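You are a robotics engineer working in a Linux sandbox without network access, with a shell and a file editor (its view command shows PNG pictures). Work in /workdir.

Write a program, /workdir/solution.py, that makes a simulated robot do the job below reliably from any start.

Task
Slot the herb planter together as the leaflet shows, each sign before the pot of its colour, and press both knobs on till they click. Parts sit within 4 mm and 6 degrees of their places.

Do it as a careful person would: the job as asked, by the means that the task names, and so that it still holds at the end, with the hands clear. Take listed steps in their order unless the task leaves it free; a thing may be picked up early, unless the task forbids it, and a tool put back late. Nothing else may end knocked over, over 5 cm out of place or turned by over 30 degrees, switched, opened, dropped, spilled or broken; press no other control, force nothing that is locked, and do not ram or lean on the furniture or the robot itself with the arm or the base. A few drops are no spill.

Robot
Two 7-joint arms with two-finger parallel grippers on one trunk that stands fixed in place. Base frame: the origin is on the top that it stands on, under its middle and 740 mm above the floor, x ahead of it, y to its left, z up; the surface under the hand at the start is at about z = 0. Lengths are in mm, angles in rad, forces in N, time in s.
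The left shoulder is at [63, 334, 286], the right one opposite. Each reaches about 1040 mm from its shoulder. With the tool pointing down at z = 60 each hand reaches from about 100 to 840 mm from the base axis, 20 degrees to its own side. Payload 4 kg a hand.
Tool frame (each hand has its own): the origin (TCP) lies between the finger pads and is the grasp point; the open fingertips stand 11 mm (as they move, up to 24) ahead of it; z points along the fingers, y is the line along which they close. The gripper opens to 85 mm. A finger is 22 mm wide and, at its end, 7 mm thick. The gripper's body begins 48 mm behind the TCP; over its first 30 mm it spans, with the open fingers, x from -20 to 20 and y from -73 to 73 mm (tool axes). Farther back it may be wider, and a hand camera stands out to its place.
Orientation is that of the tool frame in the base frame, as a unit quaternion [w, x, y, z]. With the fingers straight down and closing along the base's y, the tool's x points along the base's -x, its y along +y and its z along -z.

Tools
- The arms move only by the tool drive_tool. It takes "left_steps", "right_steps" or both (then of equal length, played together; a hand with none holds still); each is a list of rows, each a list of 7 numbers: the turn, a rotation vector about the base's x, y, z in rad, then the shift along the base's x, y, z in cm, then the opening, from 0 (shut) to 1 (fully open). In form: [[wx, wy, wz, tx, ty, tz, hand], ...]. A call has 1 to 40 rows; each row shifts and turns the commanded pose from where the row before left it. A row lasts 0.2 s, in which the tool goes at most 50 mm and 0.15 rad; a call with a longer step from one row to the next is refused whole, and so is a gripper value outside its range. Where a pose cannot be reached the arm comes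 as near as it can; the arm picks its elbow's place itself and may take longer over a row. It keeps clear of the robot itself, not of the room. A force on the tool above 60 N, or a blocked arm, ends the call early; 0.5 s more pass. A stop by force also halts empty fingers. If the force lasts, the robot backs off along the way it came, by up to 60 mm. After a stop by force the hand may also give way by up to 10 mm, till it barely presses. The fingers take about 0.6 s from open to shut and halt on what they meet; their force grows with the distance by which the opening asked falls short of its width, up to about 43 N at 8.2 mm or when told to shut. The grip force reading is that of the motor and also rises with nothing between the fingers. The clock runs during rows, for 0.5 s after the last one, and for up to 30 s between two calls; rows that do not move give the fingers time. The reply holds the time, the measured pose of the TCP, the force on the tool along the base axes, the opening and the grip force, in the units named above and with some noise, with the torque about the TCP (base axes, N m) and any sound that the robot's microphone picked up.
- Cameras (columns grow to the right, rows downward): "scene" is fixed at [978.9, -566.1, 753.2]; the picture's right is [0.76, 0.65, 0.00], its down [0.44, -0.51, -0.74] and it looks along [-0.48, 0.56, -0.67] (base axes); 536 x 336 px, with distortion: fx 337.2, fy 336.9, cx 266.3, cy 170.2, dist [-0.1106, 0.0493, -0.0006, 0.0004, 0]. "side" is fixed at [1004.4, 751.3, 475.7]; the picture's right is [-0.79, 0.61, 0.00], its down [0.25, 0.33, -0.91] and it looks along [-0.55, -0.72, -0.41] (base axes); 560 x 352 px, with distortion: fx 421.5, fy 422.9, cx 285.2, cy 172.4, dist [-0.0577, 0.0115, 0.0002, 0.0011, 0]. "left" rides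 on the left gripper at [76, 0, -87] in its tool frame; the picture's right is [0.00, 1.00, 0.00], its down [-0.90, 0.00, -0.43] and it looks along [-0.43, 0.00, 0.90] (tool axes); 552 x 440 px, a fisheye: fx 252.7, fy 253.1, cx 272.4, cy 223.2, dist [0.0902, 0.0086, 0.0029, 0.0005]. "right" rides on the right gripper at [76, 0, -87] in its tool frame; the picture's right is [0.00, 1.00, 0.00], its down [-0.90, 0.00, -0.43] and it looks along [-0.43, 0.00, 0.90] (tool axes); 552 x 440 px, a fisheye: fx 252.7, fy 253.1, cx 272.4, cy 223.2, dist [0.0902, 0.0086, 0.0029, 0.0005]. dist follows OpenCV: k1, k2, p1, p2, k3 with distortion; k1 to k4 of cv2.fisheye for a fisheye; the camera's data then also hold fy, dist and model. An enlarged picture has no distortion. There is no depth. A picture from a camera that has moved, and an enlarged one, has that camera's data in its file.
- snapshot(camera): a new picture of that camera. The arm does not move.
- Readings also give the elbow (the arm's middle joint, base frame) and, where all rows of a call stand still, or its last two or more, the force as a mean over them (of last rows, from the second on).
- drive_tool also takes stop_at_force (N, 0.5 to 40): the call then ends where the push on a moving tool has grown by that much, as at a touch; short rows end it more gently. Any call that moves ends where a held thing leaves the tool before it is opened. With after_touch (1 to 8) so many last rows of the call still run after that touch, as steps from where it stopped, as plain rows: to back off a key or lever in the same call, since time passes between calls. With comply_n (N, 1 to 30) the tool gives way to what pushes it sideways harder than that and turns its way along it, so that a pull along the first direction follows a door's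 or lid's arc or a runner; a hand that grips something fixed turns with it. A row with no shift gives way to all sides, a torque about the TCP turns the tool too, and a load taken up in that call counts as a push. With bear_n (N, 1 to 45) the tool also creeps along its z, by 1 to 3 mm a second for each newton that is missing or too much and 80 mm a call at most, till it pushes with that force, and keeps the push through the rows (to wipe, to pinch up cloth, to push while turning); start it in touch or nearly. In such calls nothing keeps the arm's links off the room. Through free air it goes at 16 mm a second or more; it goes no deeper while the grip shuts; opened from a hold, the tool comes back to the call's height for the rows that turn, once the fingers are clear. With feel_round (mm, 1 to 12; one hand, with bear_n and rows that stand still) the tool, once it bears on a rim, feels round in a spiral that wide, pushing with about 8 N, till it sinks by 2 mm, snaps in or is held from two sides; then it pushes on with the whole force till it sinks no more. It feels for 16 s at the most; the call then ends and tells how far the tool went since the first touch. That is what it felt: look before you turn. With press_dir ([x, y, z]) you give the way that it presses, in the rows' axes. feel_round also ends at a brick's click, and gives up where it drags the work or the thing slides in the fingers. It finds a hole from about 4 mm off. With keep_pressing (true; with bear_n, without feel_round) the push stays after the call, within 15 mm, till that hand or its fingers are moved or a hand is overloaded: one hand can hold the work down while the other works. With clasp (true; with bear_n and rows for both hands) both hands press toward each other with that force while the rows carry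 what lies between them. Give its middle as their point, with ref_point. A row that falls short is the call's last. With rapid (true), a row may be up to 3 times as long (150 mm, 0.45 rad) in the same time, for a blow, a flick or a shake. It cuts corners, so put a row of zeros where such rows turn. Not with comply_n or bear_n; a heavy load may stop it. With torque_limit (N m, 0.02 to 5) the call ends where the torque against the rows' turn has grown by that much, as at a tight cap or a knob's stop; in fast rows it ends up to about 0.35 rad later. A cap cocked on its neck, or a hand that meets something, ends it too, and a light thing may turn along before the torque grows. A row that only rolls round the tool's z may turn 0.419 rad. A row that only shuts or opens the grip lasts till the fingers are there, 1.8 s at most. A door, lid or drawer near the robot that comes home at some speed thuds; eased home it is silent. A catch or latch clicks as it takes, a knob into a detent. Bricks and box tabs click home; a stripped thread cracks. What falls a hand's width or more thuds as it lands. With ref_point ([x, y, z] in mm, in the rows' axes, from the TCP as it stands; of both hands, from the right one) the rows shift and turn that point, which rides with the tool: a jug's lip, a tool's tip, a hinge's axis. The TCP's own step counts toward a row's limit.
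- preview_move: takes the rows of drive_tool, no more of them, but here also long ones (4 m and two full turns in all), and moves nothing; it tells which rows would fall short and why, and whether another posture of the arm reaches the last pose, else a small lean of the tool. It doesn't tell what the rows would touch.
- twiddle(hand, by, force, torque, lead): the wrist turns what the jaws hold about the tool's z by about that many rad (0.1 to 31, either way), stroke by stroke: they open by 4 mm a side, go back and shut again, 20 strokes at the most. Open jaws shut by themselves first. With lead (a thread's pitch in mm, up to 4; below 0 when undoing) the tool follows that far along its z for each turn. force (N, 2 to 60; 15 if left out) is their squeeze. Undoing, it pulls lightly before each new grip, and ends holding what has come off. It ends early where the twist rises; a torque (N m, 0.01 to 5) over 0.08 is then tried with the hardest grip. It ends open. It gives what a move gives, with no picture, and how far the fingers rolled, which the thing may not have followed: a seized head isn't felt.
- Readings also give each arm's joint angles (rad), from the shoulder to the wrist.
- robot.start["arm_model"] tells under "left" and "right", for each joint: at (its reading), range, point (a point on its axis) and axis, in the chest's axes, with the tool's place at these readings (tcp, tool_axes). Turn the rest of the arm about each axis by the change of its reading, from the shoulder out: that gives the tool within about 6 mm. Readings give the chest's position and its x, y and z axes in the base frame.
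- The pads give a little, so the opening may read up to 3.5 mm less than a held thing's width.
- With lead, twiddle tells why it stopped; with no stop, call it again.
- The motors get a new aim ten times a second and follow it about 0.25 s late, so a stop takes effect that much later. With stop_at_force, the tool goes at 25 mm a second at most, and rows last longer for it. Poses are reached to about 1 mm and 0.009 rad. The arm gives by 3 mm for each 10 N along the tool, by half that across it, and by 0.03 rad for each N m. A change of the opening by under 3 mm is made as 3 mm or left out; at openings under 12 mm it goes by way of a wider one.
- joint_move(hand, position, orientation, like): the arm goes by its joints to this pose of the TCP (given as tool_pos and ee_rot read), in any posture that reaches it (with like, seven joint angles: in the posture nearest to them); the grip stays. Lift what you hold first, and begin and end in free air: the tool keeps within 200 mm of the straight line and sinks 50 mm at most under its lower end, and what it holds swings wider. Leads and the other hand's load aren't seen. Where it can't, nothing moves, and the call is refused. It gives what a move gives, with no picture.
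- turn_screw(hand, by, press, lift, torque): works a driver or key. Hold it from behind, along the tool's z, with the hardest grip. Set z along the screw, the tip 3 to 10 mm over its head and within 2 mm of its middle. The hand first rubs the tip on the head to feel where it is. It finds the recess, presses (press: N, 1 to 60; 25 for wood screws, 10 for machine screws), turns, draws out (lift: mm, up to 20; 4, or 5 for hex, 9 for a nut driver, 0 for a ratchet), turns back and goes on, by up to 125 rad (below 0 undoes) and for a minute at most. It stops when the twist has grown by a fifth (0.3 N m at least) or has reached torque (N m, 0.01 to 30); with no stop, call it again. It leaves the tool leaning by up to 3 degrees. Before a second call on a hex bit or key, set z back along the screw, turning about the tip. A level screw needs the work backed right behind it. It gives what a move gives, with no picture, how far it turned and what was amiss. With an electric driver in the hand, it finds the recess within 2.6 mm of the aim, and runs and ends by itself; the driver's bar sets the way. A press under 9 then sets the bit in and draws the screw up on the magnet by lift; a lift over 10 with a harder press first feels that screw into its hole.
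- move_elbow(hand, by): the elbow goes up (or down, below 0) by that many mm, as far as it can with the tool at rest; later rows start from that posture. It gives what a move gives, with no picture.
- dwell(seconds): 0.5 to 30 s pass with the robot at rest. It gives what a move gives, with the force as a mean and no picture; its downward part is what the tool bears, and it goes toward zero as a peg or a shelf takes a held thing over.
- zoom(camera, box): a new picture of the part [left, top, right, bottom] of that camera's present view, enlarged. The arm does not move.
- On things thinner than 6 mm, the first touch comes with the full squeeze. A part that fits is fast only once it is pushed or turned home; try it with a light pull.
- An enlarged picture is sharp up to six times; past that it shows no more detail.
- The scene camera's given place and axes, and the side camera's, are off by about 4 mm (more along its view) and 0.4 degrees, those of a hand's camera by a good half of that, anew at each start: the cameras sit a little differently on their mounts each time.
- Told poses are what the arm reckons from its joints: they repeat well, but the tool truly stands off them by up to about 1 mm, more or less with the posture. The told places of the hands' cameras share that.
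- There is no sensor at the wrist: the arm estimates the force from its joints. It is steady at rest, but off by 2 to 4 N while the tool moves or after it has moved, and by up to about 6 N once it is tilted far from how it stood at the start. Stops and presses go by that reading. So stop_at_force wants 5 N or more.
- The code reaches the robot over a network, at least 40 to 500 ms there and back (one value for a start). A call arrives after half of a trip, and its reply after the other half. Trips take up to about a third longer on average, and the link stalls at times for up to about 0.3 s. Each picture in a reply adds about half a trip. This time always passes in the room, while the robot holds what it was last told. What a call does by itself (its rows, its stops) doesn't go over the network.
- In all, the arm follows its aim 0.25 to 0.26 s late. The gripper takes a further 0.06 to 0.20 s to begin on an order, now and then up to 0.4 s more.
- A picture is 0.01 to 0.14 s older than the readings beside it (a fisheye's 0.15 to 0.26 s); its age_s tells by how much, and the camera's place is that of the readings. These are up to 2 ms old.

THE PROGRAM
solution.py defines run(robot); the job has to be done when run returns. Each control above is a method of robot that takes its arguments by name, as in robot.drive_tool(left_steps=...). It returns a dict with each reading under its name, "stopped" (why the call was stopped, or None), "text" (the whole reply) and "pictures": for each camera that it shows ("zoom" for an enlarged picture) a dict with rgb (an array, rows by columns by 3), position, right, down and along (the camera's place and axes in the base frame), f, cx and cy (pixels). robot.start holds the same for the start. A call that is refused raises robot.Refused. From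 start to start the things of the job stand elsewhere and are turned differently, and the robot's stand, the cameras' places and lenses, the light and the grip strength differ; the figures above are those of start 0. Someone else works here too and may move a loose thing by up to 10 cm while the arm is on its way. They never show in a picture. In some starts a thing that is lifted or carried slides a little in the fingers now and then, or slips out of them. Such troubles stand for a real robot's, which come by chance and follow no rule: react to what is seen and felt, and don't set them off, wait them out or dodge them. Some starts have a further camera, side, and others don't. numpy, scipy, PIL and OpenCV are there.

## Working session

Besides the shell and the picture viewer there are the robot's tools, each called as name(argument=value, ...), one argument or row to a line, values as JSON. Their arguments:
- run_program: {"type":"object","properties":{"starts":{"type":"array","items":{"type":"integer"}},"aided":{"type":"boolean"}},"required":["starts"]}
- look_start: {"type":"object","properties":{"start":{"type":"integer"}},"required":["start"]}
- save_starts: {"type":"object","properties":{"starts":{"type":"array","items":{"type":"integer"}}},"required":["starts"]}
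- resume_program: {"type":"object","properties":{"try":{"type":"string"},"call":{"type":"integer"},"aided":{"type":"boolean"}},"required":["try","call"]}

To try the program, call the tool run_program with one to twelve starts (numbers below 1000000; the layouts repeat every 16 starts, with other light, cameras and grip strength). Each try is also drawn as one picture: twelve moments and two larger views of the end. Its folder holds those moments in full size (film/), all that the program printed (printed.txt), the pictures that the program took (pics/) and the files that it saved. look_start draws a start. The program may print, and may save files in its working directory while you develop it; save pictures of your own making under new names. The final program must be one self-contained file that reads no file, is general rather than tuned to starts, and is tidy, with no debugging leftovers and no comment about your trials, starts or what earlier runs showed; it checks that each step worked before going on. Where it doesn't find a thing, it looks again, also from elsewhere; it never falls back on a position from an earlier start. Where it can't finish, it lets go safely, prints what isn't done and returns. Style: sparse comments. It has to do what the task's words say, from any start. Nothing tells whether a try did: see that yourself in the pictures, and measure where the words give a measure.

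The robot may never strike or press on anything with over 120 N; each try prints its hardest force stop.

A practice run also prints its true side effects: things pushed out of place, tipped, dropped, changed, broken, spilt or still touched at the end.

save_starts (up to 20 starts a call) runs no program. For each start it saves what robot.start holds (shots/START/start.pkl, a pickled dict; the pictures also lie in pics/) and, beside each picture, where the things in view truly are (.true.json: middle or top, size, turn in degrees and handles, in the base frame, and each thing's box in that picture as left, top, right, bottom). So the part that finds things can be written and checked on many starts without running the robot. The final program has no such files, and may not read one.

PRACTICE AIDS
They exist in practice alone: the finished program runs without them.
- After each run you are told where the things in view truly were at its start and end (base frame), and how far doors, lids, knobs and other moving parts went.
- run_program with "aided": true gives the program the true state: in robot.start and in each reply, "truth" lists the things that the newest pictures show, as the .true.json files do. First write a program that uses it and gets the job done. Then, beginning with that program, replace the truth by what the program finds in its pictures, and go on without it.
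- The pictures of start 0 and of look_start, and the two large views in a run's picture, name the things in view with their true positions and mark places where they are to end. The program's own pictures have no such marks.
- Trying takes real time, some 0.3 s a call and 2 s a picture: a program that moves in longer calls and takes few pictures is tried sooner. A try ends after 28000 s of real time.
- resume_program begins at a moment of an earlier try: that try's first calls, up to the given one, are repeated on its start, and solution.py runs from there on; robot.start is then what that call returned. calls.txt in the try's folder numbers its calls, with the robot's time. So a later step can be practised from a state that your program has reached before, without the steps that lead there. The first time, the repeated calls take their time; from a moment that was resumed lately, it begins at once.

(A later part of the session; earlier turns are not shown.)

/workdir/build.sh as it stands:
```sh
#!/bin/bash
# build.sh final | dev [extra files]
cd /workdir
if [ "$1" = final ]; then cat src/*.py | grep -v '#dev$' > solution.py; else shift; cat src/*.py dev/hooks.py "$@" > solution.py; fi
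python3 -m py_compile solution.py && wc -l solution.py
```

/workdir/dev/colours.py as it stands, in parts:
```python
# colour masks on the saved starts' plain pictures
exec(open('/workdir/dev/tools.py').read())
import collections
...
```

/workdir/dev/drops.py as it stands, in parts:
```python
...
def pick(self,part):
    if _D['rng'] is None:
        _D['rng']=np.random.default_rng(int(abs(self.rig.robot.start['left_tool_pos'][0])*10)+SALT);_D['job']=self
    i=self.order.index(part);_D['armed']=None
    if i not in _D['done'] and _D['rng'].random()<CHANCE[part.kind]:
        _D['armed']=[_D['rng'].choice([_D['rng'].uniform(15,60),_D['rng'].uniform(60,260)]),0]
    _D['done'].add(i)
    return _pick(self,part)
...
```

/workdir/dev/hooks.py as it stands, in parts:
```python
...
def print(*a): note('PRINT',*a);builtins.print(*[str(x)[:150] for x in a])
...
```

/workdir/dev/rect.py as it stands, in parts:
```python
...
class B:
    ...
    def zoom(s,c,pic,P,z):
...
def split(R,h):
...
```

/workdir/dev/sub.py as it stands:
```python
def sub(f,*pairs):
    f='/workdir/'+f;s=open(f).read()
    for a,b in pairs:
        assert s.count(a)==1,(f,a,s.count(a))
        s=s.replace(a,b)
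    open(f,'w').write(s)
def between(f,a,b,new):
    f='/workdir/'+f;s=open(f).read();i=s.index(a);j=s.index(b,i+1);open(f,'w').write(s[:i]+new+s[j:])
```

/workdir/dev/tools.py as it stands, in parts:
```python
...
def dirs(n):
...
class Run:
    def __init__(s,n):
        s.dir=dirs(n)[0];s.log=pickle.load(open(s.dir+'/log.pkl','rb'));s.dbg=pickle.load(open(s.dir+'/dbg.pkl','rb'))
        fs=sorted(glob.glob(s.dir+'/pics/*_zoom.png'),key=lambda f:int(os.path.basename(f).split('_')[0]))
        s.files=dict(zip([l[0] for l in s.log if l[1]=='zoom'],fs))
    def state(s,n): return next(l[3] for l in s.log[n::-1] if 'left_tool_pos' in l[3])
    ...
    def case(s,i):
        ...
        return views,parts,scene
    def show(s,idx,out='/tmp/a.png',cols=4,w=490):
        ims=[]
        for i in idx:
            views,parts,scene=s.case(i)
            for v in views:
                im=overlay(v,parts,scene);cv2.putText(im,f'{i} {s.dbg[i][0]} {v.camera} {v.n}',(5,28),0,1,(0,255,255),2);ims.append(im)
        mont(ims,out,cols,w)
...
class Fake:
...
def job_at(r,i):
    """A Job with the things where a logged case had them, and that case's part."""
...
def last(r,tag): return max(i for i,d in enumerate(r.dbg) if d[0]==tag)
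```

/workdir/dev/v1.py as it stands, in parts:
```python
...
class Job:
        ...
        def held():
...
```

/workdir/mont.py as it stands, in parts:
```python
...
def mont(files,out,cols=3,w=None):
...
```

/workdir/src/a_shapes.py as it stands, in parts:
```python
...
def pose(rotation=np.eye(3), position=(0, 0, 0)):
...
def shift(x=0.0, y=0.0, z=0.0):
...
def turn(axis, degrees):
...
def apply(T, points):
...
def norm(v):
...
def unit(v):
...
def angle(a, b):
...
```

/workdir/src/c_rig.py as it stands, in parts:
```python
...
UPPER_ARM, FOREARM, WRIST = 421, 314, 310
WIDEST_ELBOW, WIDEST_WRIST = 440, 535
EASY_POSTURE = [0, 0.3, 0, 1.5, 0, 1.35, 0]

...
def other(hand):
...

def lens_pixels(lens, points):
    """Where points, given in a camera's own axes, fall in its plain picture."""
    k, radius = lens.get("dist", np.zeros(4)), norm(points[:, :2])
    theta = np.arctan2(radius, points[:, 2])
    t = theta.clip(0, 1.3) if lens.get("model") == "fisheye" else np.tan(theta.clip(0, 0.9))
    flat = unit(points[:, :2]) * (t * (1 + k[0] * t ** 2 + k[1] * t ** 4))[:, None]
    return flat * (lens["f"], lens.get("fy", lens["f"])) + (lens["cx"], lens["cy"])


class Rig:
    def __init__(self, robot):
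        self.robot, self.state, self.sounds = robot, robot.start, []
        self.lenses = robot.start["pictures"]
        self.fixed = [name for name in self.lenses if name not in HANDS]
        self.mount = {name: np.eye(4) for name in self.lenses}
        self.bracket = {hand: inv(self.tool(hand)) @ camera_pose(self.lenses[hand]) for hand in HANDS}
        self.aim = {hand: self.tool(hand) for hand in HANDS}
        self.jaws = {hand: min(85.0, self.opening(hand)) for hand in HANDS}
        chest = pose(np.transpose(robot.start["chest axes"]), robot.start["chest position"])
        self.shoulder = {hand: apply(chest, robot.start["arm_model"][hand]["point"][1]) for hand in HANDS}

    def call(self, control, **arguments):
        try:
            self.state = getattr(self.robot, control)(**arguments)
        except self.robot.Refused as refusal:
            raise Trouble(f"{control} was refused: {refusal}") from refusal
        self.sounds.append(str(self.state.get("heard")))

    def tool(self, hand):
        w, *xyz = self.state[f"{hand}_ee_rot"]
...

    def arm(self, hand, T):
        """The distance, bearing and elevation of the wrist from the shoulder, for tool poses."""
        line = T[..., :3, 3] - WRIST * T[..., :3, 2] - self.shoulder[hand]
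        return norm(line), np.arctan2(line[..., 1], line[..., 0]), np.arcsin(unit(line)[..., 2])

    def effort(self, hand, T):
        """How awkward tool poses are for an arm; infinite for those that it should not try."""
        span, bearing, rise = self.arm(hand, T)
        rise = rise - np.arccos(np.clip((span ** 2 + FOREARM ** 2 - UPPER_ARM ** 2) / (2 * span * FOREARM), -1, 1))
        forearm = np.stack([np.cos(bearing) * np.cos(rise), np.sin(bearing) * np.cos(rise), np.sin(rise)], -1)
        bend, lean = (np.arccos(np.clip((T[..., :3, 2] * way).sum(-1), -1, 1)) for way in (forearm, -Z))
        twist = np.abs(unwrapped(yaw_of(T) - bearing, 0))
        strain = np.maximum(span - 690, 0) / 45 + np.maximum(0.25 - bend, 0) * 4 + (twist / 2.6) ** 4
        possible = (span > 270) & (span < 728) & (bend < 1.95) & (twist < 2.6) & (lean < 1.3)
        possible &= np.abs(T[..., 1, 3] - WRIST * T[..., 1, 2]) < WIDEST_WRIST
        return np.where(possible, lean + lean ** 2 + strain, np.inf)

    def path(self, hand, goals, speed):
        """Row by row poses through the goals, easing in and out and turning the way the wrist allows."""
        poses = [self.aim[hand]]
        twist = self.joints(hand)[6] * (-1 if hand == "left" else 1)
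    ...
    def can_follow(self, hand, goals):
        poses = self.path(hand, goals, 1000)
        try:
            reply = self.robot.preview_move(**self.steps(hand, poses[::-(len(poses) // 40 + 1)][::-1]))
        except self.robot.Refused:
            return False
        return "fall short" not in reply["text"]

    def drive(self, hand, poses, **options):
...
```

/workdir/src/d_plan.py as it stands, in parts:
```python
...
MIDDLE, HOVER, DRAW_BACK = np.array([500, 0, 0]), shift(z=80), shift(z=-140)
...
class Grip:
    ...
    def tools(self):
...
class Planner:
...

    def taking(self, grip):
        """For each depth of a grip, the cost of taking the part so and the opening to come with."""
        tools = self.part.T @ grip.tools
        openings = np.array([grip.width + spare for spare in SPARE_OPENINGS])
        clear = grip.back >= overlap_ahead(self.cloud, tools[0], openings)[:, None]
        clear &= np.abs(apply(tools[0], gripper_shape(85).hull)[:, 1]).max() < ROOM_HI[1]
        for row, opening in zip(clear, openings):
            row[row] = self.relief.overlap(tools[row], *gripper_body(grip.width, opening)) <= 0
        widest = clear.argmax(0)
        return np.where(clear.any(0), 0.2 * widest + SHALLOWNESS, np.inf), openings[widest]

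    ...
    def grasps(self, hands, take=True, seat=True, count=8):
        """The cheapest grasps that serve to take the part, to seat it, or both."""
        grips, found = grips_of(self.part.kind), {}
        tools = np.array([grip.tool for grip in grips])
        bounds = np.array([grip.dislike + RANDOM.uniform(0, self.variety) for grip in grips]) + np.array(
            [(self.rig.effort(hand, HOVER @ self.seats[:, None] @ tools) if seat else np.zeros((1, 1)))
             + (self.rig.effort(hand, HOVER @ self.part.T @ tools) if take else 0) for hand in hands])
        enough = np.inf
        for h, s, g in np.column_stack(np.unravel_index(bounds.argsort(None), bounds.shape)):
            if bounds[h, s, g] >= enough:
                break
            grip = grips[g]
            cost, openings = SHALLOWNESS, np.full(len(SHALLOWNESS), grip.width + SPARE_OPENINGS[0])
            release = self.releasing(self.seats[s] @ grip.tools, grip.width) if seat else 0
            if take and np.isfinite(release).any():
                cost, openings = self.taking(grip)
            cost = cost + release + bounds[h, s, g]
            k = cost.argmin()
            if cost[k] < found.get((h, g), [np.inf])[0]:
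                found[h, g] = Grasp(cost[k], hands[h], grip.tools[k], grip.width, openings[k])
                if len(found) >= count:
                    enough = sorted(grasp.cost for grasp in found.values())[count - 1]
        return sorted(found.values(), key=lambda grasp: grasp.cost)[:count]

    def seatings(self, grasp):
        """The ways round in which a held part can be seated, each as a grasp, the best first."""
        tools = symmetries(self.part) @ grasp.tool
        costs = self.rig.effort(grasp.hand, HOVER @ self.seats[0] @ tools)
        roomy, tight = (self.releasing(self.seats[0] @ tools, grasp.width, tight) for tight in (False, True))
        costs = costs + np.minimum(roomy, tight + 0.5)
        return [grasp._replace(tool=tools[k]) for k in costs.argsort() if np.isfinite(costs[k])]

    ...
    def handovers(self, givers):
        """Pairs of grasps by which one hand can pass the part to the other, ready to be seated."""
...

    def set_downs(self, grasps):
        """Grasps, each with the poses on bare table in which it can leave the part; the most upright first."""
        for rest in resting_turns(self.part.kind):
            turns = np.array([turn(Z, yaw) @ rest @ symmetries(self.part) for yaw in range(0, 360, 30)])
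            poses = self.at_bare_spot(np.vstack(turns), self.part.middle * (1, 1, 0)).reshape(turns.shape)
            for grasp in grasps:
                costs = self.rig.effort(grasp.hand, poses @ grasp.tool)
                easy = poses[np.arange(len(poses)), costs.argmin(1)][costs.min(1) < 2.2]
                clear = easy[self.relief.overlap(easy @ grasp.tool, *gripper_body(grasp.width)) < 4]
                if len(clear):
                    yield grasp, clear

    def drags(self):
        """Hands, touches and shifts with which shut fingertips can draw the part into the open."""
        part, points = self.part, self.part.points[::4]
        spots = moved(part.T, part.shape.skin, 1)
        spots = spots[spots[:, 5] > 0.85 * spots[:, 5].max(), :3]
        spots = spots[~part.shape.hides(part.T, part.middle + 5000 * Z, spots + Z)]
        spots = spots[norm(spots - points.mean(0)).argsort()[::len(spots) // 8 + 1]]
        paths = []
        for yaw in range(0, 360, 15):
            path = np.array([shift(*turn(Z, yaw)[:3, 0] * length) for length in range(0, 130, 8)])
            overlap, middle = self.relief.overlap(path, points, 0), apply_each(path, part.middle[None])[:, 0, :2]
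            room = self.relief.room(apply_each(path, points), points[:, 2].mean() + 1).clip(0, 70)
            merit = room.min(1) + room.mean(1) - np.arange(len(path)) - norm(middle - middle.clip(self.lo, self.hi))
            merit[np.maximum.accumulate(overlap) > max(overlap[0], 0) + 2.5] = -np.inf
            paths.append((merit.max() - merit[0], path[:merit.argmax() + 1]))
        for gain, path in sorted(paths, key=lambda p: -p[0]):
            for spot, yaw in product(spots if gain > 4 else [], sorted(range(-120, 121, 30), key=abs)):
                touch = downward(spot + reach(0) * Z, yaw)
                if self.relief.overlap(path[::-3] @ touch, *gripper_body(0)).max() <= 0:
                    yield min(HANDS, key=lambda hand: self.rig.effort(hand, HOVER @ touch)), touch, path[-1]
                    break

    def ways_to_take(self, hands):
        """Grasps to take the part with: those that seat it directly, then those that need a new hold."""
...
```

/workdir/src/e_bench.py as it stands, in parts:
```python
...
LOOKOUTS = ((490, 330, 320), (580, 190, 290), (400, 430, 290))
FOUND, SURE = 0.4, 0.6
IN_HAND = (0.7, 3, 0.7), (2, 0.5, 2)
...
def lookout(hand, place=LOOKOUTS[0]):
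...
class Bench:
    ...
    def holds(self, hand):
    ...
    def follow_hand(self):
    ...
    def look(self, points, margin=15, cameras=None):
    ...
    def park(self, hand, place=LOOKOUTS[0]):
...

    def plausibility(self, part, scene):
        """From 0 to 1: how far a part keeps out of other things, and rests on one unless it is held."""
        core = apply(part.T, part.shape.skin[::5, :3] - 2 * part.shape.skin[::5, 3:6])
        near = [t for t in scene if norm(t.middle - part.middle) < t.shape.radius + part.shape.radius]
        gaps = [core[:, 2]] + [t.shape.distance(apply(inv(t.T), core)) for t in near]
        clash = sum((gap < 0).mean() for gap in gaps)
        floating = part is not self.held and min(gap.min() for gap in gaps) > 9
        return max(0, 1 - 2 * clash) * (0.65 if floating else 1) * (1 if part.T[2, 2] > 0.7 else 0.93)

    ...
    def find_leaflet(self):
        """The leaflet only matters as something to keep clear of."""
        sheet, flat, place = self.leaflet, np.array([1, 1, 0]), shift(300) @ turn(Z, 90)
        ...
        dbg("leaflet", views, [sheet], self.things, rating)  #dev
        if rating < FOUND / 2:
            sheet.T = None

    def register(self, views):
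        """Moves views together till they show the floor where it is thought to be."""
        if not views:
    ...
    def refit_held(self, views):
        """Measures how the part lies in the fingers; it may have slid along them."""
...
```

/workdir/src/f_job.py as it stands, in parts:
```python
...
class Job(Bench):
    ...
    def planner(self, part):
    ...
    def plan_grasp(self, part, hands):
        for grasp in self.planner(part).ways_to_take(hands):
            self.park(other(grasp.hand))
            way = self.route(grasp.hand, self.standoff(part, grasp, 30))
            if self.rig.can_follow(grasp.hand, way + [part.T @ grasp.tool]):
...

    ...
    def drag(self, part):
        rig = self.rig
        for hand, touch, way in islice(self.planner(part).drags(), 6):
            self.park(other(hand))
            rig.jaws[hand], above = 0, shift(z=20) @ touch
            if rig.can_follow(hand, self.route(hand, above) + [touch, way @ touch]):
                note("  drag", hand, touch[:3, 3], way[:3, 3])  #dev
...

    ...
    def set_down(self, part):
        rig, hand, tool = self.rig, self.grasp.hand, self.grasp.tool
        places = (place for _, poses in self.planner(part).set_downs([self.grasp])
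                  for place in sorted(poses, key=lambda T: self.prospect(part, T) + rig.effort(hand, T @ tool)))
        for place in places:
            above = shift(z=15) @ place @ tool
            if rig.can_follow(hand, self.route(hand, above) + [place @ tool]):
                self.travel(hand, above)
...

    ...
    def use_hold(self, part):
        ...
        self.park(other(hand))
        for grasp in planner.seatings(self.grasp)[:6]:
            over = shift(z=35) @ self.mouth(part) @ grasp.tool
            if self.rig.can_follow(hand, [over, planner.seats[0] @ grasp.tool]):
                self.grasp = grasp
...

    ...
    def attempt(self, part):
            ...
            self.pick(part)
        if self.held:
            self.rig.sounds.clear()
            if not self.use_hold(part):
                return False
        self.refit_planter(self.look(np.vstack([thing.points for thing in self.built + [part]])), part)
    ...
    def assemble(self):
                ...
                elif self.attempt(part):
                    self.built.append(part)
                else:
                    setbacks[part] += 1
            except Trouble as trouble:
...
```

resume_program(
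  try="023_start1018",
  call=750,
)

```text
start 1018: the program ran to its end; ended at 891 s after 7 calls; force stops 0; side effects: herb planter leaflet is still touched; picture: runs/024_start1018/film.png
truly, at the start (base frame, mm): planter floor middle [513.0, 37.0, 9.0], turned 92.0 degrees; end panel middle [434.0, 377.0, 81.0], turned 90.0 degrees; side rail middle [449.0, -262.0, 24.0], turned 88.0 degrees; end panel middle [434.0, 425.0, 81.0], turned 90.0 degrees; side rail middle [411.0, -261.0, 24.0], turned 88.0 degrees; planter deck middle [584.0, -266.0, 23.0], turned 88.0 degrees; handle bar middle [492.0, -263.0, 25.0], turned 88.0 degrees; herb pot middle [410.0, 217.0, 37.0], turned 90.0 degrees; basil sign middle [576.0, 213.0, 33.0], turned 90.0 degrees; herb pot middle [410.0, 305.0, 37.0], turned 90.0 degrees; thyme sign middle [562.0, 285.0, 33.0], turned 90.0 degrees; herb pot middle [486.0, 261.0, 37.0], turned 90.0 degrees; sage sign middle [576.0, 357.0, 33.0], turned 90.0 degrees; locking knob middle [437.0, 461.0, 11.0], turned -8.0 degrees; locking knob middle [608.0, 433.0, 15.0], turned 31.0 degrees; pot board middle [500.0, 315.0, 14.0], turned 90.0 degrees
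truly, at the end (base frame, mm): planter floor middle [512.0, 37.0, 9.0], turned 92.0 degrees; end panel middle [517.0, -73.0, 82.0], turned 92.0 degrees; side rail middle [472.0, 35.0, 42.0], turned 92.0 degrees; end panel middle [508.0, 147.0, 82.0], turned 92.0 degrees; side rail middle [554.0, 38.0, 42.0], turned 92.0 degrees; planter deck middle [513.0, 37.0, 63.0], turned 92.0 degrees; handle bar middle [513.0, 37.0, 143.0], turned 92.0 degrees; herb pot middle [510.0, -31.0, 49.0], turned 48.0 degrees; basil sign middle [546.0, -30.0, 63.0], turned 92.0 degrees; herb pot middle [507.0, 37.0, 49.0], turned 62.0 degrees; thyme sign middle [543.0, 38.0, 63.0], turned 92.0 degrees; herb pot middle [504.0, 104.0, 49.0], turned 48.0 degrees; sage sign middle [541.0, 105.0, 63.0], turned 92.0 degrees; locking knob middle [459.0, 228.0, 15.0], turned 1.0 degrees; locking knob middle [517.0, -73.0, 156.0], turned -43.0 degrees; pot board middle [501.0, 315.0, 14.0], turned 90.0 degrees
t: 888.9
left_tool_pos: [489.6, 330.4, 320.0]
left_ee_rot: [0.001, 1.0, 0.0, -0.001]
left_wrist_force: [-1.3, 0.2, -1.3]
left_wrist_torque: [-0.02, -0.07, -0.15]
left_opening: 85.2
left_grip_force: 0.0
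left_joint angles: [0.005, 0.291, 0.014, 1.468, -0.005, 1.382, 0.01]
left_elbow: [181.0, 335.0, 688.9]
right_tool_pos: [438.4, 236.4, 64.8]
right_ee_rot: [0.308, 0.325, 0.82, 0.356]
right_wrist_force: [0.7, -0.6, -3.9]
right_wrist_torque: [0.23, -0.28, 0.22]
right_opening: 37.6
right_grip_force: 0.1
right_joint angles: [1.805, 1.19, 0.932, 1.785, -0.03, -0.197, 0.815]
right_elbow: [-24.1, 54.0, 437.0]
right joints allow a turn about the tool's z of: [6.283, 0.0]
the right forearm leant on something, up to 57 N
chest position: [-0.1, 0.1, 285.8]
chest axes: [[1.0, 0.0, 0.0], [0.0, 1.0, 0.0], [0.0, 0.0, 1.0]]
hardest press of base, trunk or arm so far: 52 N
stops so far: 1
stopped in row 5 (right hand): the arm was blocked (forearm on something outside); the commanded pose is now the measured one
(0, 0, 1) every row is in reach
(0, -1, 0) every row is in reach
(1, 0, 0) every row is in reach
(0, -1, 1) every row is in reach
```

```bash
cd /workdir; cat > solution.py <<'E'
import numpy as np
def short(r):
    return "\n".join(l for l in r["text"].split("\n") if not l.startswith(("left", "chest")))[:900]
def run(robot):
    s = robot.start
    print(short(s))
    for d in ((0,0,1),(0,-1,0),(1,0,0),(0,-1,1)):
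        print(d, robot.preview_move(right_steps=[[0,0,0,3*d[0],3*d[1],3*d[2],0.45]]*5)["text"][:400])
    print(short(robot.drive_tool(right_steps=[[0,0,0,0,0,1,0.45]]*5)))
    try: print(short(robot.move_elbow(hand="right", by=100)))
    except robot.Refused as e: print("refused", e)
    print(short(robot.drive_tool(right_steps=[[0,0,0,0,0,1,0.45]]*5)))
E
```

```text
(no output)
```

resume_program(
  try="023_start1018",
  call=846,
)

```text
start 1018: the program ran to its end; ended at 992 s after 7 calls; force stops 0; side effects: none; picture: runs/025_start1018/film.png
truly, at the start (base frame, mm): planter floor middle [513.0, 37.0, 9.0], turned 92.0 degrees; end panel middle [434.0, 377.0, 81.0], turned 90.0 degrees; side rail middle [449.0, -262.0, 24.0], turned 88.0 degrees; end panel middle [434.0, 425.0, 81.0], turned 90.0 degrees; side rail middle [411.0, -261.0, 24.0], turned 88.0 degrees; planter deck middle [584.0, -266.0, 23.0], turned 88.0 degrees; handle bar middle [492.0, -263.0, 25.0], turned 88.0 degrees; herb pot middle [410.0, 217.0, 37.0], turned 90.0 degrees; basil sign middle [576.0, 213.0, 33.0], turned 90.0 degrees; herb pot middle [410.0, 305.0, 37.0], turned 90.0 degrees; thyme sign middle [562.0, 285.0, 33.0], turned 90.0 degrees; herb pot middle [486.0, 261.0, 37.0], turned 90.0 degrees; sage sign middle [576.0, 357.0, 33.0], turned 90.0 degrees; locking knob middle [437.0, 461.0, 11.0], turned -8.0 degrees; locking knob middle [608.0, 433.0, 15.0], turned 31.0 degrees; pot board middle [500.0, 315.0, 14.0], turned 90.0 degrees
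truly, at the end (base frame, mm): planter floor middle [512.0, 37.0, 9.0], turned 92.0 degrees; end panel middle [517.0, -73.0, 82.0], turned 92.0 degrees; side rail middle [472.0, 35.0, 42.0], turned 92.0 degrees; end panel middle [508.0, 147.0, 82.0], turned 92.0 degrees; side rail middle [554.0, 38.0, 42.0], turned 92.0 degrees; planter deck middle [513.0, 37.0, 63.0], turned 92.0 degrees; handle bar middle [513.0, 37.0, 143.0], turned 92.0 degrees; herb pot middle [510.0, -31.0, 49.0], turned 48.0 degrees; basil sign middle [546.0, -30.0, 63.0], turned 92.0 degrees; herb pot middle [507.0, 37.0, 49.0], turned 62.0 degrees; thyme sign middle [543.0, 38.0, 63.0], turned 92.0 degrees; herb pot middle [504.0, 104.0, 49.0], turned 48.0 degrees; sage sign middle [541.0, 105.0, 63.0], turned 92.0 degrees; locking knob middle [374.0, 79.0, 9.0], turned -94.0 degrees; locking knob middle [517.0, -73.0, 156.0], turned -43.0 degrees; planter leaflet middle [172.0, 64.0, 133.0], turned 90.0 degrees
0.705, 0.105, 1.728, 0.073]
right_elbow: [300.9, -21.0, 439.0]
right hand out of reach, approached as far as the arm can: row 1 (row 1: the arm would meet the other arm; short by 5.0 mm and 0.0 rad)
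right joints allow a turn about the tool's z of: [0.0, 0.0]
hardest press of base, trunk or arm so far: 52 N
stops so far: 1
(0, 0, 1) right hand would fall short: row 1, 2, 3, 4, 5 (row 1: the arm would meet the other arm; short by 30.0 mm and 0.0 rad; no clear posture reaches the last pose from here; it does with the tool turned by [0.244, 0.052, -0.087] rad about the base axes)
(0, -1, 0) every row is in reach
(1, 0, 0) right hand would fall short: row 1, 2, 3, 4, 5 (row 1: the arm would meet the other arm; short by 30.0 mm and 0.0 rad; no clear posture reaches the last pose from here; it does with the tool turned by [0.454, -0.262, 0.0] rad about the base axes)
(0, -1, 1) every row is in reach
t: 989.5
right_tool_pos: [387.8, 104.0, 64.4]
right_ee_rot: [0.117, 0.839, 0.487, -0.212]
right_wrist_force: [0.4, -0.8, 0.2]
right_wrist_torque: [0.26, 0.1, -0.23]
right_opening: 37.6
right_grip_force: 0.0
right_joint angles: [0.922, 1.197, -0.079, 0.705, 0.105, 1.728, 0.073]
right_elbow: [300.9, -21.0, 439.0]
right hand out of reach, approached as far as the arm can: row 1 (row 1: the arm would meet the other arm; short by 10.0 mm and 0.0 rad)
right joints allow a turn about the tool's z of: [0.0, 0.0]
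hardest press of base, trunk or arm so far: 52 N
stops so far: 1
t: 990.6
right_tool_pos: [387.8, 104.0, 64.4]
right_ee_rot: [0.117, 0.839, 0.487, -0.212]
right_wrist_force: [0.3, -0.9, 0.2]
right_wrist_torque: [0.26, 0.11, -0.22]
right_opening: 37.6
right_grip_force: 0.1
right_joint angles: [0.922, 1.197, -0.079, 0.705, 0.105, 1.728, 0.073]
right_elbow: [300.9, -21.0, 439.0]
right hand out of reach, approached as far as the arm can: row 1
hardest press of base, trunk or arm so far: 52 N
stops so far: 1
t: 991.5
right_tool_pos: [387.8, 104.0, 64.4]
right_ee_rot: [0.117, 0.839, 0.487, -0.212]
right_wrist_force: [0.3, -0.8, 0.3]
right_wrist_torque: [0.26, 0.1, -0.22]
right_opening: 37.6
right_grip_force: 0.1
right_joint angles: [0.922, 1.197, -0.079, 0.705, 0.105, 1.728, 0.073]
right_elbow: [300.9, -21.0, 439.0]
right hand out of reach, approached as far as the arm can: row 1 (row 1: the arm would meet the other arm; short by 10.0 mm and 0.0 rad)
right joints allow a turn about the tool's z of: [0.0, 0.0]
hardest press of base, trunk or arm so far: 52 N
stops so far: 1
```

```bash
cd /workdir && ./build.sh final; grep -v zoom runs/023_start1015/calls.txt | awk '$4=="dwell"{printf "%s:%s ",$1,$2}'; echo; python3 - <<'E'
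exec(open('dev/tools.py').read())
def pics(d):
    fs=sorted(glob.glob(d+'/pics/*_zoom.png'),key=lambda f:int(os.path.basename(f).split('_')[0]))
    L=[l.split() for l in open(d+'/calls.txt')]
    return dict(zip([int(l[0]) for l in L if 'zoom' in l],fs)),[int(l[0]) for l in L if 'dwell' in l]
a,_=pics('runs/023_start1018');b,dw=pics('runs/023_start1015')
sel=[(n,a[n]) for n in (816,817,818,819,824,825,826,827)]+[(n,f) for n,f in b.items() if dw[1]-14<n<dw[1]][-8:]
ims=[]
for n,f in sel:
    im=(255*(cv2.imread(f)/255)**.65).astype('u1');cv2.putText(im,str(n),(5,28),0,1,(0,255,255),2);ims.append(im)
mont(ims,'/tmp/a.png',4,300)
E
```

```text
1862 solution.py
602:579.4 742:700.1 747:705.5 751:709.0 755:712.3 828:768.6 914:831.4 
```

View /tmp/a.png

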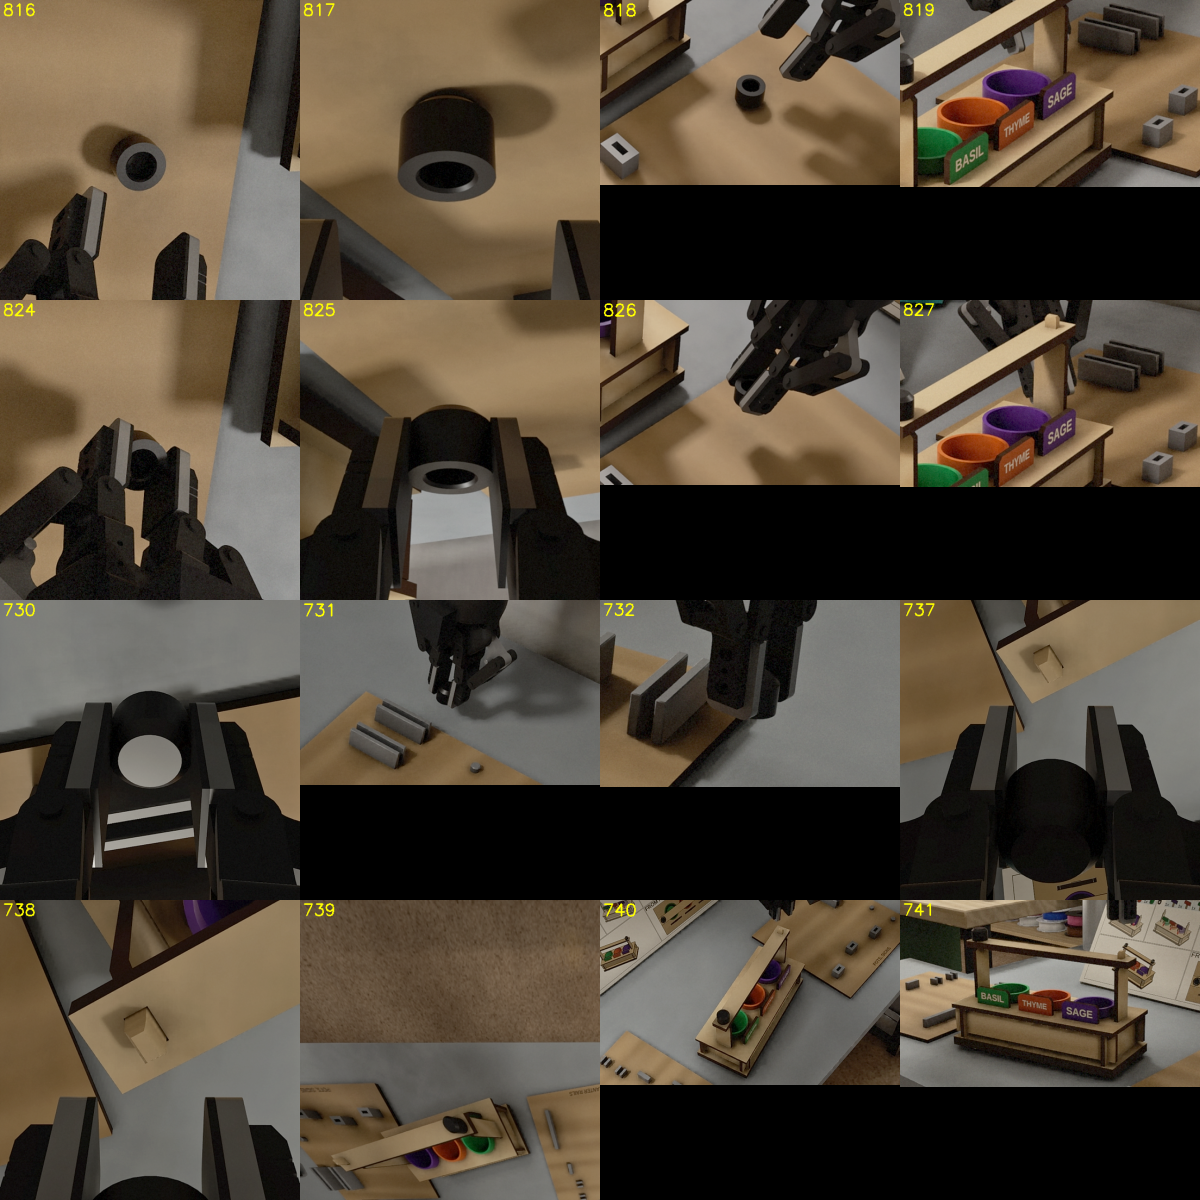

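```bash
cd /workdir && cat > solution.py <<'E'
def show(tag, robot, r):
    t = robot.snapshot(camera="right")["truth"]
    print(tag, r["right_tool_pos"], r["right_wrist_force"], r["right_opening"], [(k["centre"], k.get("tilt")) for k in t if "knob" in k["name"] and k["centre"][2] < 100])
def run(robot):
    show("above", robot, robot.start)
    robot.zoom(camera="right", box=[200, 190, 345, 335])
    for k in range(6):
        r = robot.drive_tool(right_steps=[[0,0,0,0,0,-0.33,0]], stop_at_force=8)
        show("down", robot, r)
        if r["stopped"]: break
    show("open", robot, robot.drive_tool(right_steps=[[0,0,0,0,0,0,38/85]]*2))
    show("wait", robot, robot.dwell(seconds=1))
E
```

```text
(no output)
```

resume_program(
  try="023_start1018",
  call=831,
  aided=true,
)

```text
start 1018: the program ran to its end; ended at 986 s after 18 calls; force stops 0; side effects: none; picture: runs/026_start1018/film.png
truly, at the start (base frame, mm): planter floor middle [513.0, 37.0, 9.0], turned 92.0 degrees; end panel middle [434.0, 377.0, 81.0], turned 90.0 degrees; side rail middle [449.0, -262.0, 24.0], turned 88.0 degrees; end panel middle [434.0, 425.0, 81.0], turned 90.0 degrees; side rail middle [411.0, -261.0, 24.0], turned 88.0 degrees; planter deck middle [584.0, -266.0, 23.0], turned 88.0 degrees; handle bar middle [492.0, -263.0, 25.0], turned 88.0 degrees; herb pot middle [410.0, 217.0, 37.0], turned 90.0 degrees; basil sign middle [576.0, 213.0, 33.0], turned 90.0 degrees; herb pot middle [410.0, 305.0, 37.0], turned 90.0 degrees; thyme sign middle [562.0, 285.0, 33.0], turned 90.0 degrees; herb pot middle [486.0, 261.0, 37.0], turned 90.0 degrees; sage sign middle [576.0, 357.0, 33.0], turned 90.0 degrees; locking knob middle [437.0,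 461.0, 11.0], turned -8.0 degrees; locking knob middle [608.0, 433.0, 15.0], turned 31.0 degrees; pot board middle [500.0, 315.0, 14.0], turned 90.0 degrees
truly, at the end (base frame, mm): planter floor middle [512.0, 37.0, 9.0], turned 92.0 degrees; end panel middle [517.0, -73.0, 82.0], turned 92.0 degrees; side rail middle [472.0, 35.0, 42.0], turned 92.0 degrees; end panel middle [508.0, 147.0, 82.0], turned 92.0 degrees; side rail middle [554.0, 38.0, 42.0], turned 92.0 degrees; planter deck middle [513.0, 37.0, 63.0], turned 92.0 degrees; handle bar middle [513.0, 37.0, 143.0], turned 92.0 degrees; herb pot middle [510.0, -31.0, 49.0], turned 48.0 degrees; basil sign middle [546.0, -30.0, 63.0], turned 92.0 degrees; herb pot middle [507.0, 37.0, 49.0], turned 62.0 degrees; thyme sign middle [543.0, 38.0, 63.0], turned 92.0 degrees; herb pot middle [504.0, 104.0, 49.0], turned 48.0 degrees; sage sign middle [541.0, 105.0, 63.0], turned 92.0 degrees; locking knob middle [449.0, 197.0, 15.0], turned -99.0 degrees; locking knob middle [517.0, -73.0, 156.0], turned -43.0 degrees; planter leaflet middle [172.0, 64.0, 133.0], turned 90.0 degrees
above [391.5, 113.1, 62.2] [2.2, -2.1, 2.4] 0.0 [([449.0, 197.0, 15.0], 0)]
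down [391.3, 113.3, 59.1] [2.1, -1.3, 2.5] 0.0 [([449.0, 197.0, 15.0], 0)]
down [391.4, 113.0, 55.5] [2.0, -1.6, 1.0] 0.0 [([449.0, 197.0, 15.0], 0)]
down [391.5, 113.3, 52.3] [1.8, -1.7, 0.7] 0.0 [([449.0, 197.0, 15.0], 0)]
down [391.3, 113.1, 49.3] [1.7, -1.4, 0.8] 0.0 [([449.0, 197.0, 15.0], 0)]
down [391.1, 113.1, 45.9] [1.9, -0.7, 0.8] 0.0 [([449.0, 197.0, 15.0], 0)]
down [391.4, 113.2, 42.6] [1.8, -0.9, 0.3] 0.0 [([449.0, 197.0, 15.0], 0)]
open [391.3, 113.0, 42.6] [1.8, -0.7, 0.3] 38.0 [([449.0, 197.0, 15.0], 0)]
wait [391.3, 113.0, 42.6] [1.7, -0.7, 0.3] 38.0 [([449.0, 197.0, 15.0], 0)]
```

```bash
cd /workdir && diff -rq src old/src_v5; python3 - <<'E'
exec(open('dev/sub.py').read())
sub('src/c_rig.py',
("""WIDEST_ELBOW, WIDEST_WRIST = 440, 535
""","""WIDEST_ELBOW, WIDEST_WRIST, FOREARM_ROOM = 440, 535, 70
"""),
("""        self.robot, self.state, self.sounds = robot, robot.start, []
""","""        self.robot, self.state, self.sounds = robot, robot.start, []
        self.fence, self.crowded = None, False
"""),
("""        self.sounds.append(str(self.state.get("heard")))
""","""        self.sounds.append(str(self.state.get("heard")))
        self.crowded |= "other arm" in self.state["text"]
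"""),
("""    def arm(self, hand, T):
        \"\"\"The distance, bearing and elevation of the wrist from the shoulder, for tool poses.\"\"\"
        line = T[..., :3, 3] - WRIST * T[..., :3, 2] - self.shoulder[hand]
        return norm(line), np.arctan2(line[..., 1], line[..., 0]), np.arcsin(unit(line)[..., 2])
""","""    def arm(self, hand, T):
        \"\"\"The distance and bearing of the wrist from the shoulder, for tool poses.\"\"\"
        line = wrist_of(T) - self.shoulder[hand]
        return norm(line), np.arctan2(line[..., 1], line[..., 0])

    def forearm(self, hand, wrist, sway=0):
        \"\"\"The direction from the elbow to the wrist, with the elbow swung from the top by that angle.\"\"\"
        line = wrist - self.shoulder[hand]
        span, side = norm(line)[..., None], unit(np.cross(Z, line))
        slant = np.arccos(np.clip((span ** 2 + FOREARM ** 2 - UPPER_ARM ** 2) / (2 * span * FOREARM), -1, 1))
        outward = np.cos(sway) * np.cross(line / span, side) + np.sin(sway) * side
        return np.cos(slant) * line / span - np.sin(slant) * outward

    def clears_fence(self, hand, wrists):
        \"\"\"Whether the forearm passes over the fence (a level edge's frame and half length) as the elbow sways.\"\"\"
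        frame, half = self.fence
        forearms = np.array([self.forearm(hand, wrists, sway) for sway in (-1, 0, 1)])
        points = apply(inv(frame), wrists - np.multiply.outer(np.linspace(0, FOREARM, 7), forearms))
        return norm(points - points.clip((-half, 0, -np.inf), (half, 0, 0))).min((0, 1)) > FOREARM_ROOM
"""),
("""        span, bearing, rise = self.arm(hand, T)
        rise = rise - np.arccos(np.clip((span ** 2 + FOREARM ** 2 - UPPER_ARM ** 2) / (2 * span * FOREARM), -1, 1))
        forearm = np.stack([np.cos(bearing) * np.cos(rise), np.sin(bearing) * np.cos(rise), np.sin(rise)], -1)
""","""        wrist, (span, bearing) = wrist_of(T), self.arm(hand, T)
        forearm = self.forearm(hand, wrist)
"""),
("""        possible &= np.abs(T[..., 1, 3] - WRIST * T[..., 1, 2]) < WIDEST_WRIST
""","""        possible = np.array(possible & (np.abs(wrist[..., 1]) < WIDEST_WRIST))
        if self.fence:
            possible[possible.copy()] = self.clears_fence(hand, wrist[possible])
"""),
("""def lens_pixels(""","""def wrist_of(T):
    return T[..., :3, 3] - WRIST * T[..., :3, 2]


def lens_pixels("""),
("""        return "fall short" not in reply["text"]
""","""        self.crowded |= "other arm" in reply["text"]
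        return "fall short" not in reply["text"]
"""))
sub('src/d_plan.py',("    def set_downs(self, grasps):","    def set_downs(self, grasps, most_effort=2.2):"),("[costs.min(1) < 2.2]","[costs.min(1) < most_effort]"))
sub('src/e_bench.py',
("""FOUND, SURE = ""","""ASIDE = (400, 470, 390)
FOUND, SURE = """),
("""    def plausibility(""","""    def make_room(self, hand):
        \"\"\"Takes the other hand out of the way; farther, if the arms have hindered each other.\"\"\"
        self.park(other(hand), ASIDE if self.rig.crowded else LOOKOUTS[0])

    def plausibility("""),
("""        if rating < FOUND / 2:
            sheet.T = None
""","""        if rating < FOUND / 2:
            sheet.T = None
        else:
            self.rig.fence = sheet.T @ shift(0, *sheet.shape.hi[1:]), sheet.shape.hi[0]
"""))
sub('src/f_job.py',
("            self.park(other(grasp.hand))\n","            self.make_room(grasp.hand)\n"),
("            self.park(other(hand))\n            rig.jaws[hand], above","            self.make_room(hand)\n            rig.jaws[hand], above"),
("        self.park(other(hand))\n        for grasp in planner.seatings(self.grasp)[:6]:\n","        for grasp in planner.seatings(self.grasp)[:6]:\n            self.make_room(hand)\n"),
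("        self.park(other(hand))\n        rig.jaws[hand] = 0\n","        self.make_room(hand)\n        rig.jaws[hand] = 0\n"),
("set_downs([self.grasp])\n","set_downs([self.grasp], 3)\n"),
("""        for place in places:
""","""        for place in places:
            self.make_room(hand)
"""),
("""        if self.held:
            self.follow_hand()
            self.refit_held(self.look(self.held.points, 60))
""","""        if rig.crowded:
            with suppress(Trouble):
                self.make_room(min(HANDS, key=lambda h: (not self.holds(h), rig.aim[h][2, 3])))
        if self.held:
            self.follow_hand()
            self.refit_held(self.look(self.held.points, 60))
"""),
("""                    self.built.append(part)
""","""                    self.built.append(part)
                    self.rig.crowded = False
"""))
E
./build.sh final; awk 'length>120' solution.py | wc -l
python3 - <<'E'
exec(open('dev/tools.py').read())
# how often do ordinary runs mention the other arm, and would any pose they used be ruled out by the fence?
for d in dirs(20)+dirs(21):
    r=Run(d);j=Job(Fake(int(d.split('start')[-1])%16));L=r.case(last(r,'leaflet'))[1][0]
    fence=L.T@shift(0,*L.shape.hi[1:]),L.shape.hi[0]
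    n=sum('other arm' in str(l[3].get('text','')) for l in r.log)
    bad=[];near=999
    for h in HANDS:
        ls=[l for l in r.log if l[1]=='drive_tool' and h+'_tool_pos' in l[3]]
        Ts=np.array([r.tool(l[0],h) for l in ls])
        j.rig.fence=None;a=j.rig.effort(h,Ts);j.rig.fence=fence;b=j.rig.effort(h,Ts)
        W=wrist_of(Ts);El=np.array([l[3][h+'_elbow'] for l in ls])
        P=apply(inv(fence[0]),W+np.linspace(0,1,9)[:,None,None]*(El-W));real=norm(P-P.clip((-210,0,-np.inf),(210,0,0))).min(0)
        near=min(near,real.min())
        bad+=[(h[0],ls[k][0],int(real[k])) for k in np.flatnonzero(np.isfinite(a)&~np.isfinite(b))]
    print(d[-12:],'other arm',n,'nearest forearm',int(near),'ruled out',len(bad),bad[:3])
T=pose(Rotation.from_quat([0.325,0.82,0.356,0.308]).as_matrix(),(438.4,236.4,64.8))
r=Run('21.202');L=r.case(last(r,'leaflet'))[1][0];j.rig.fence=None;print(j.rig.effort('right',T));j.rig.fence=L.T@shift(0,*L.shape.hi[1:]),210
print(j.rig.effort('right',T),j.rig.effort('right',HOVER@T),j.rig.effort('right',lookout('right')),j.rig.effort('right',shift(2000)@T))
E
```

```text
1897 solution.py
0
/020_start17 other arm 0 nearest forearm 241 ruled out 0 []
/020_start20 other arm 0 nearest forearm 298 ruled out 0 []
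/020_start29 other arm 0 nearest forearm 277 ruled out 0 []
020_start200 other arm 0 nearest forearm 279 ruled out 0 []
020_start208 other arm 0 nearest forearm 255 ruled out 0 []
020_start212 other arm 0 nearest forearm 295 ruled out 0 []
020_start227 other arm 0 nearest forearm 242 ruled out 0 []
020_start229 other arm 0 nearest forearm 241 ruled out 0 []
020_start233 other arm 0 nearest forearm 255 ruled out 0 []
020_start235 other arm 0 nearest forearm 234 ruled out 0 []
021_start201 other arm 1 nearest forearm 223 ruled out 0 []
021_start202 other arm 0 nearest forearm 305 ruled out 0 []
021_start203 other arm 2 nearest forearm 153 ruled out 0 []
021_start204 other arm 0 nearest forearm 231 ruled out 0 []
021_start205 other arm 0 nearest forearm 276 ruled out 0 []
021_start206 other arm 0 nearest forearm 116 ruled out 0 []
021_start207 other arm 0 nearest forearm 279 ruled out 0 []
021_start210 other arm 0 nearest forearm 256 ruled out 0 []
1.9775368307920318
inf 1.9775368307920318 2.698863091714726e-10 inf
```

```bash
cd /workdir && python3 - <<'E'
exec(open('dev/sub.py').read())
sub('src/d_plan.py',
("""    def taking(self, grip):""","""    def effort(self, hand, tools):
        \"\"\"How awkward it is to come down to tool poses from above.\"\"\"
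        return np.where(np.isfinite(self.rig.effort(hand, tools)), self.rig.effort(hand, HOVER @ tools), np.inf)

    def taking(self, grip):"""),
("self.rig.effort(hand, HOVER @ self.seats[:, None] @ tools)","self.effort(hand, self.seats[:, None] @ tools)"),
("self.rig.effort(hand, HOVER @ self.part.T @ tools)","self.effort(hand, self.part.T @ tools)"),
("self.rig.effort(grasp.hand, HOVER @ self.seats[0] @ tools)","self.effort(grasp.hand, self.seats[0] @ tools)"),
("self.rig.effort(hand, HOVER @ touch)","self.effort(hand, touch)"))
E
python3 - <<'E'
exec(open('dev/tools.py').read())
import resource
r=Run('21.202');i=last(r,'confirm knob');j,k,_=job_at(r,i)
L=j.leaflet;j.rig.fence=L.T@shift(0,*L.shape.hi[1:]),210
for name,T in [('bore-up 459,228',shift(459,228,23)@turn(X,180)),('bore-up 374,78',shift(374,78,17)@turn(X,180)),('side 374,78',shift(374,78,11)@turn(X,90)),('up',shift(608,433,6))]:
    k.T=T;t=time.time();g=next(j.planner(k).ways_to_take(HANDS),None)
    if g is None: print(name,'none');continue
    U=T@g.tool;print(name,g.hand,'cost %.2f lean %.0f'%(g.cost,angle(U[:3,2],-Z)),'wrist',wrist_of(U).round(),'%.1f s'%(time.time()-t))
    for d in (-4,4):
        h=g._replace(tool=g.tool@shift(z=17)@turn(Y,d)@shift(z=-17));p=j.planner(k)
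        s=next(p.set_downs([h],3));print('   off',d,'seatings',len(p.seatings(h)),'handover',next(p.handovers([h]),None) is not None,'set-down tilt %.0f'%angle(s[1][0][:3,2],Z),s[1][0][:3,3].round())
print(resource.getrusage(0).ru_maxrss//1024,'MB')
E
```

```text
bore-up 459,228 right cost 1.17 lean 30 wrist [300. 271. 301.] 1.3 s
   off -4 seatings 0 handover False set-down tilt 90 [363.  80.  13.]
   off 4 seatings 0 handover False set-down tilt 90 [368.  79.  12.]
bore-up 374,78 right cost 1.06 lean 30 wrist [457. 221. 295.] 1.4 s
   off -4 seatings 0 handover False set-down tilt 90 [368.  59.  12.]
   off 4 seatings 0 handover False set-down tilt 90 [368.  59.  12.]
side 374,78 left cost 3.26 lean 45 wrist [ 374. -163.  244.] 0.4 s
   off -4 seatings 17 handover False set-down tilt 0 [368.  68.   2.]
   off 4 seatings 14 handover False set-down tilt 0 [368.  68.   2.]
up left cost 0.00 lean 0 wrist [608. 433. 342.] 0.2 s
   off -4 seatings 20 handover False set-down tilt 0 [368.  88.   2.]
   off 4 seatings 20 handover False set-down tilt 0 [368.  88.   2.]
351 MB
```

```bash
cd /workdir && sed "s/uniform(15,60),_D\['rng'\].uniform(60,260)/uniform(170,250),_D['rng'].uniform(220,330)/" dev/drops.py > dev/drops_high.py && grep -c "170,250" dev/drops_high.py && cat > /tmp/cfg.py <<'E'
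SALT=11
CHANCE=dict(panel=0,rail=0,deck=0,pot=.1,sign=.1,bar=0,knob=1)
NOSIDE=3
E
./build.sh dev dev/drops_high.py /tmp/cfg.py
```

```text
1
1991 solution.py
```

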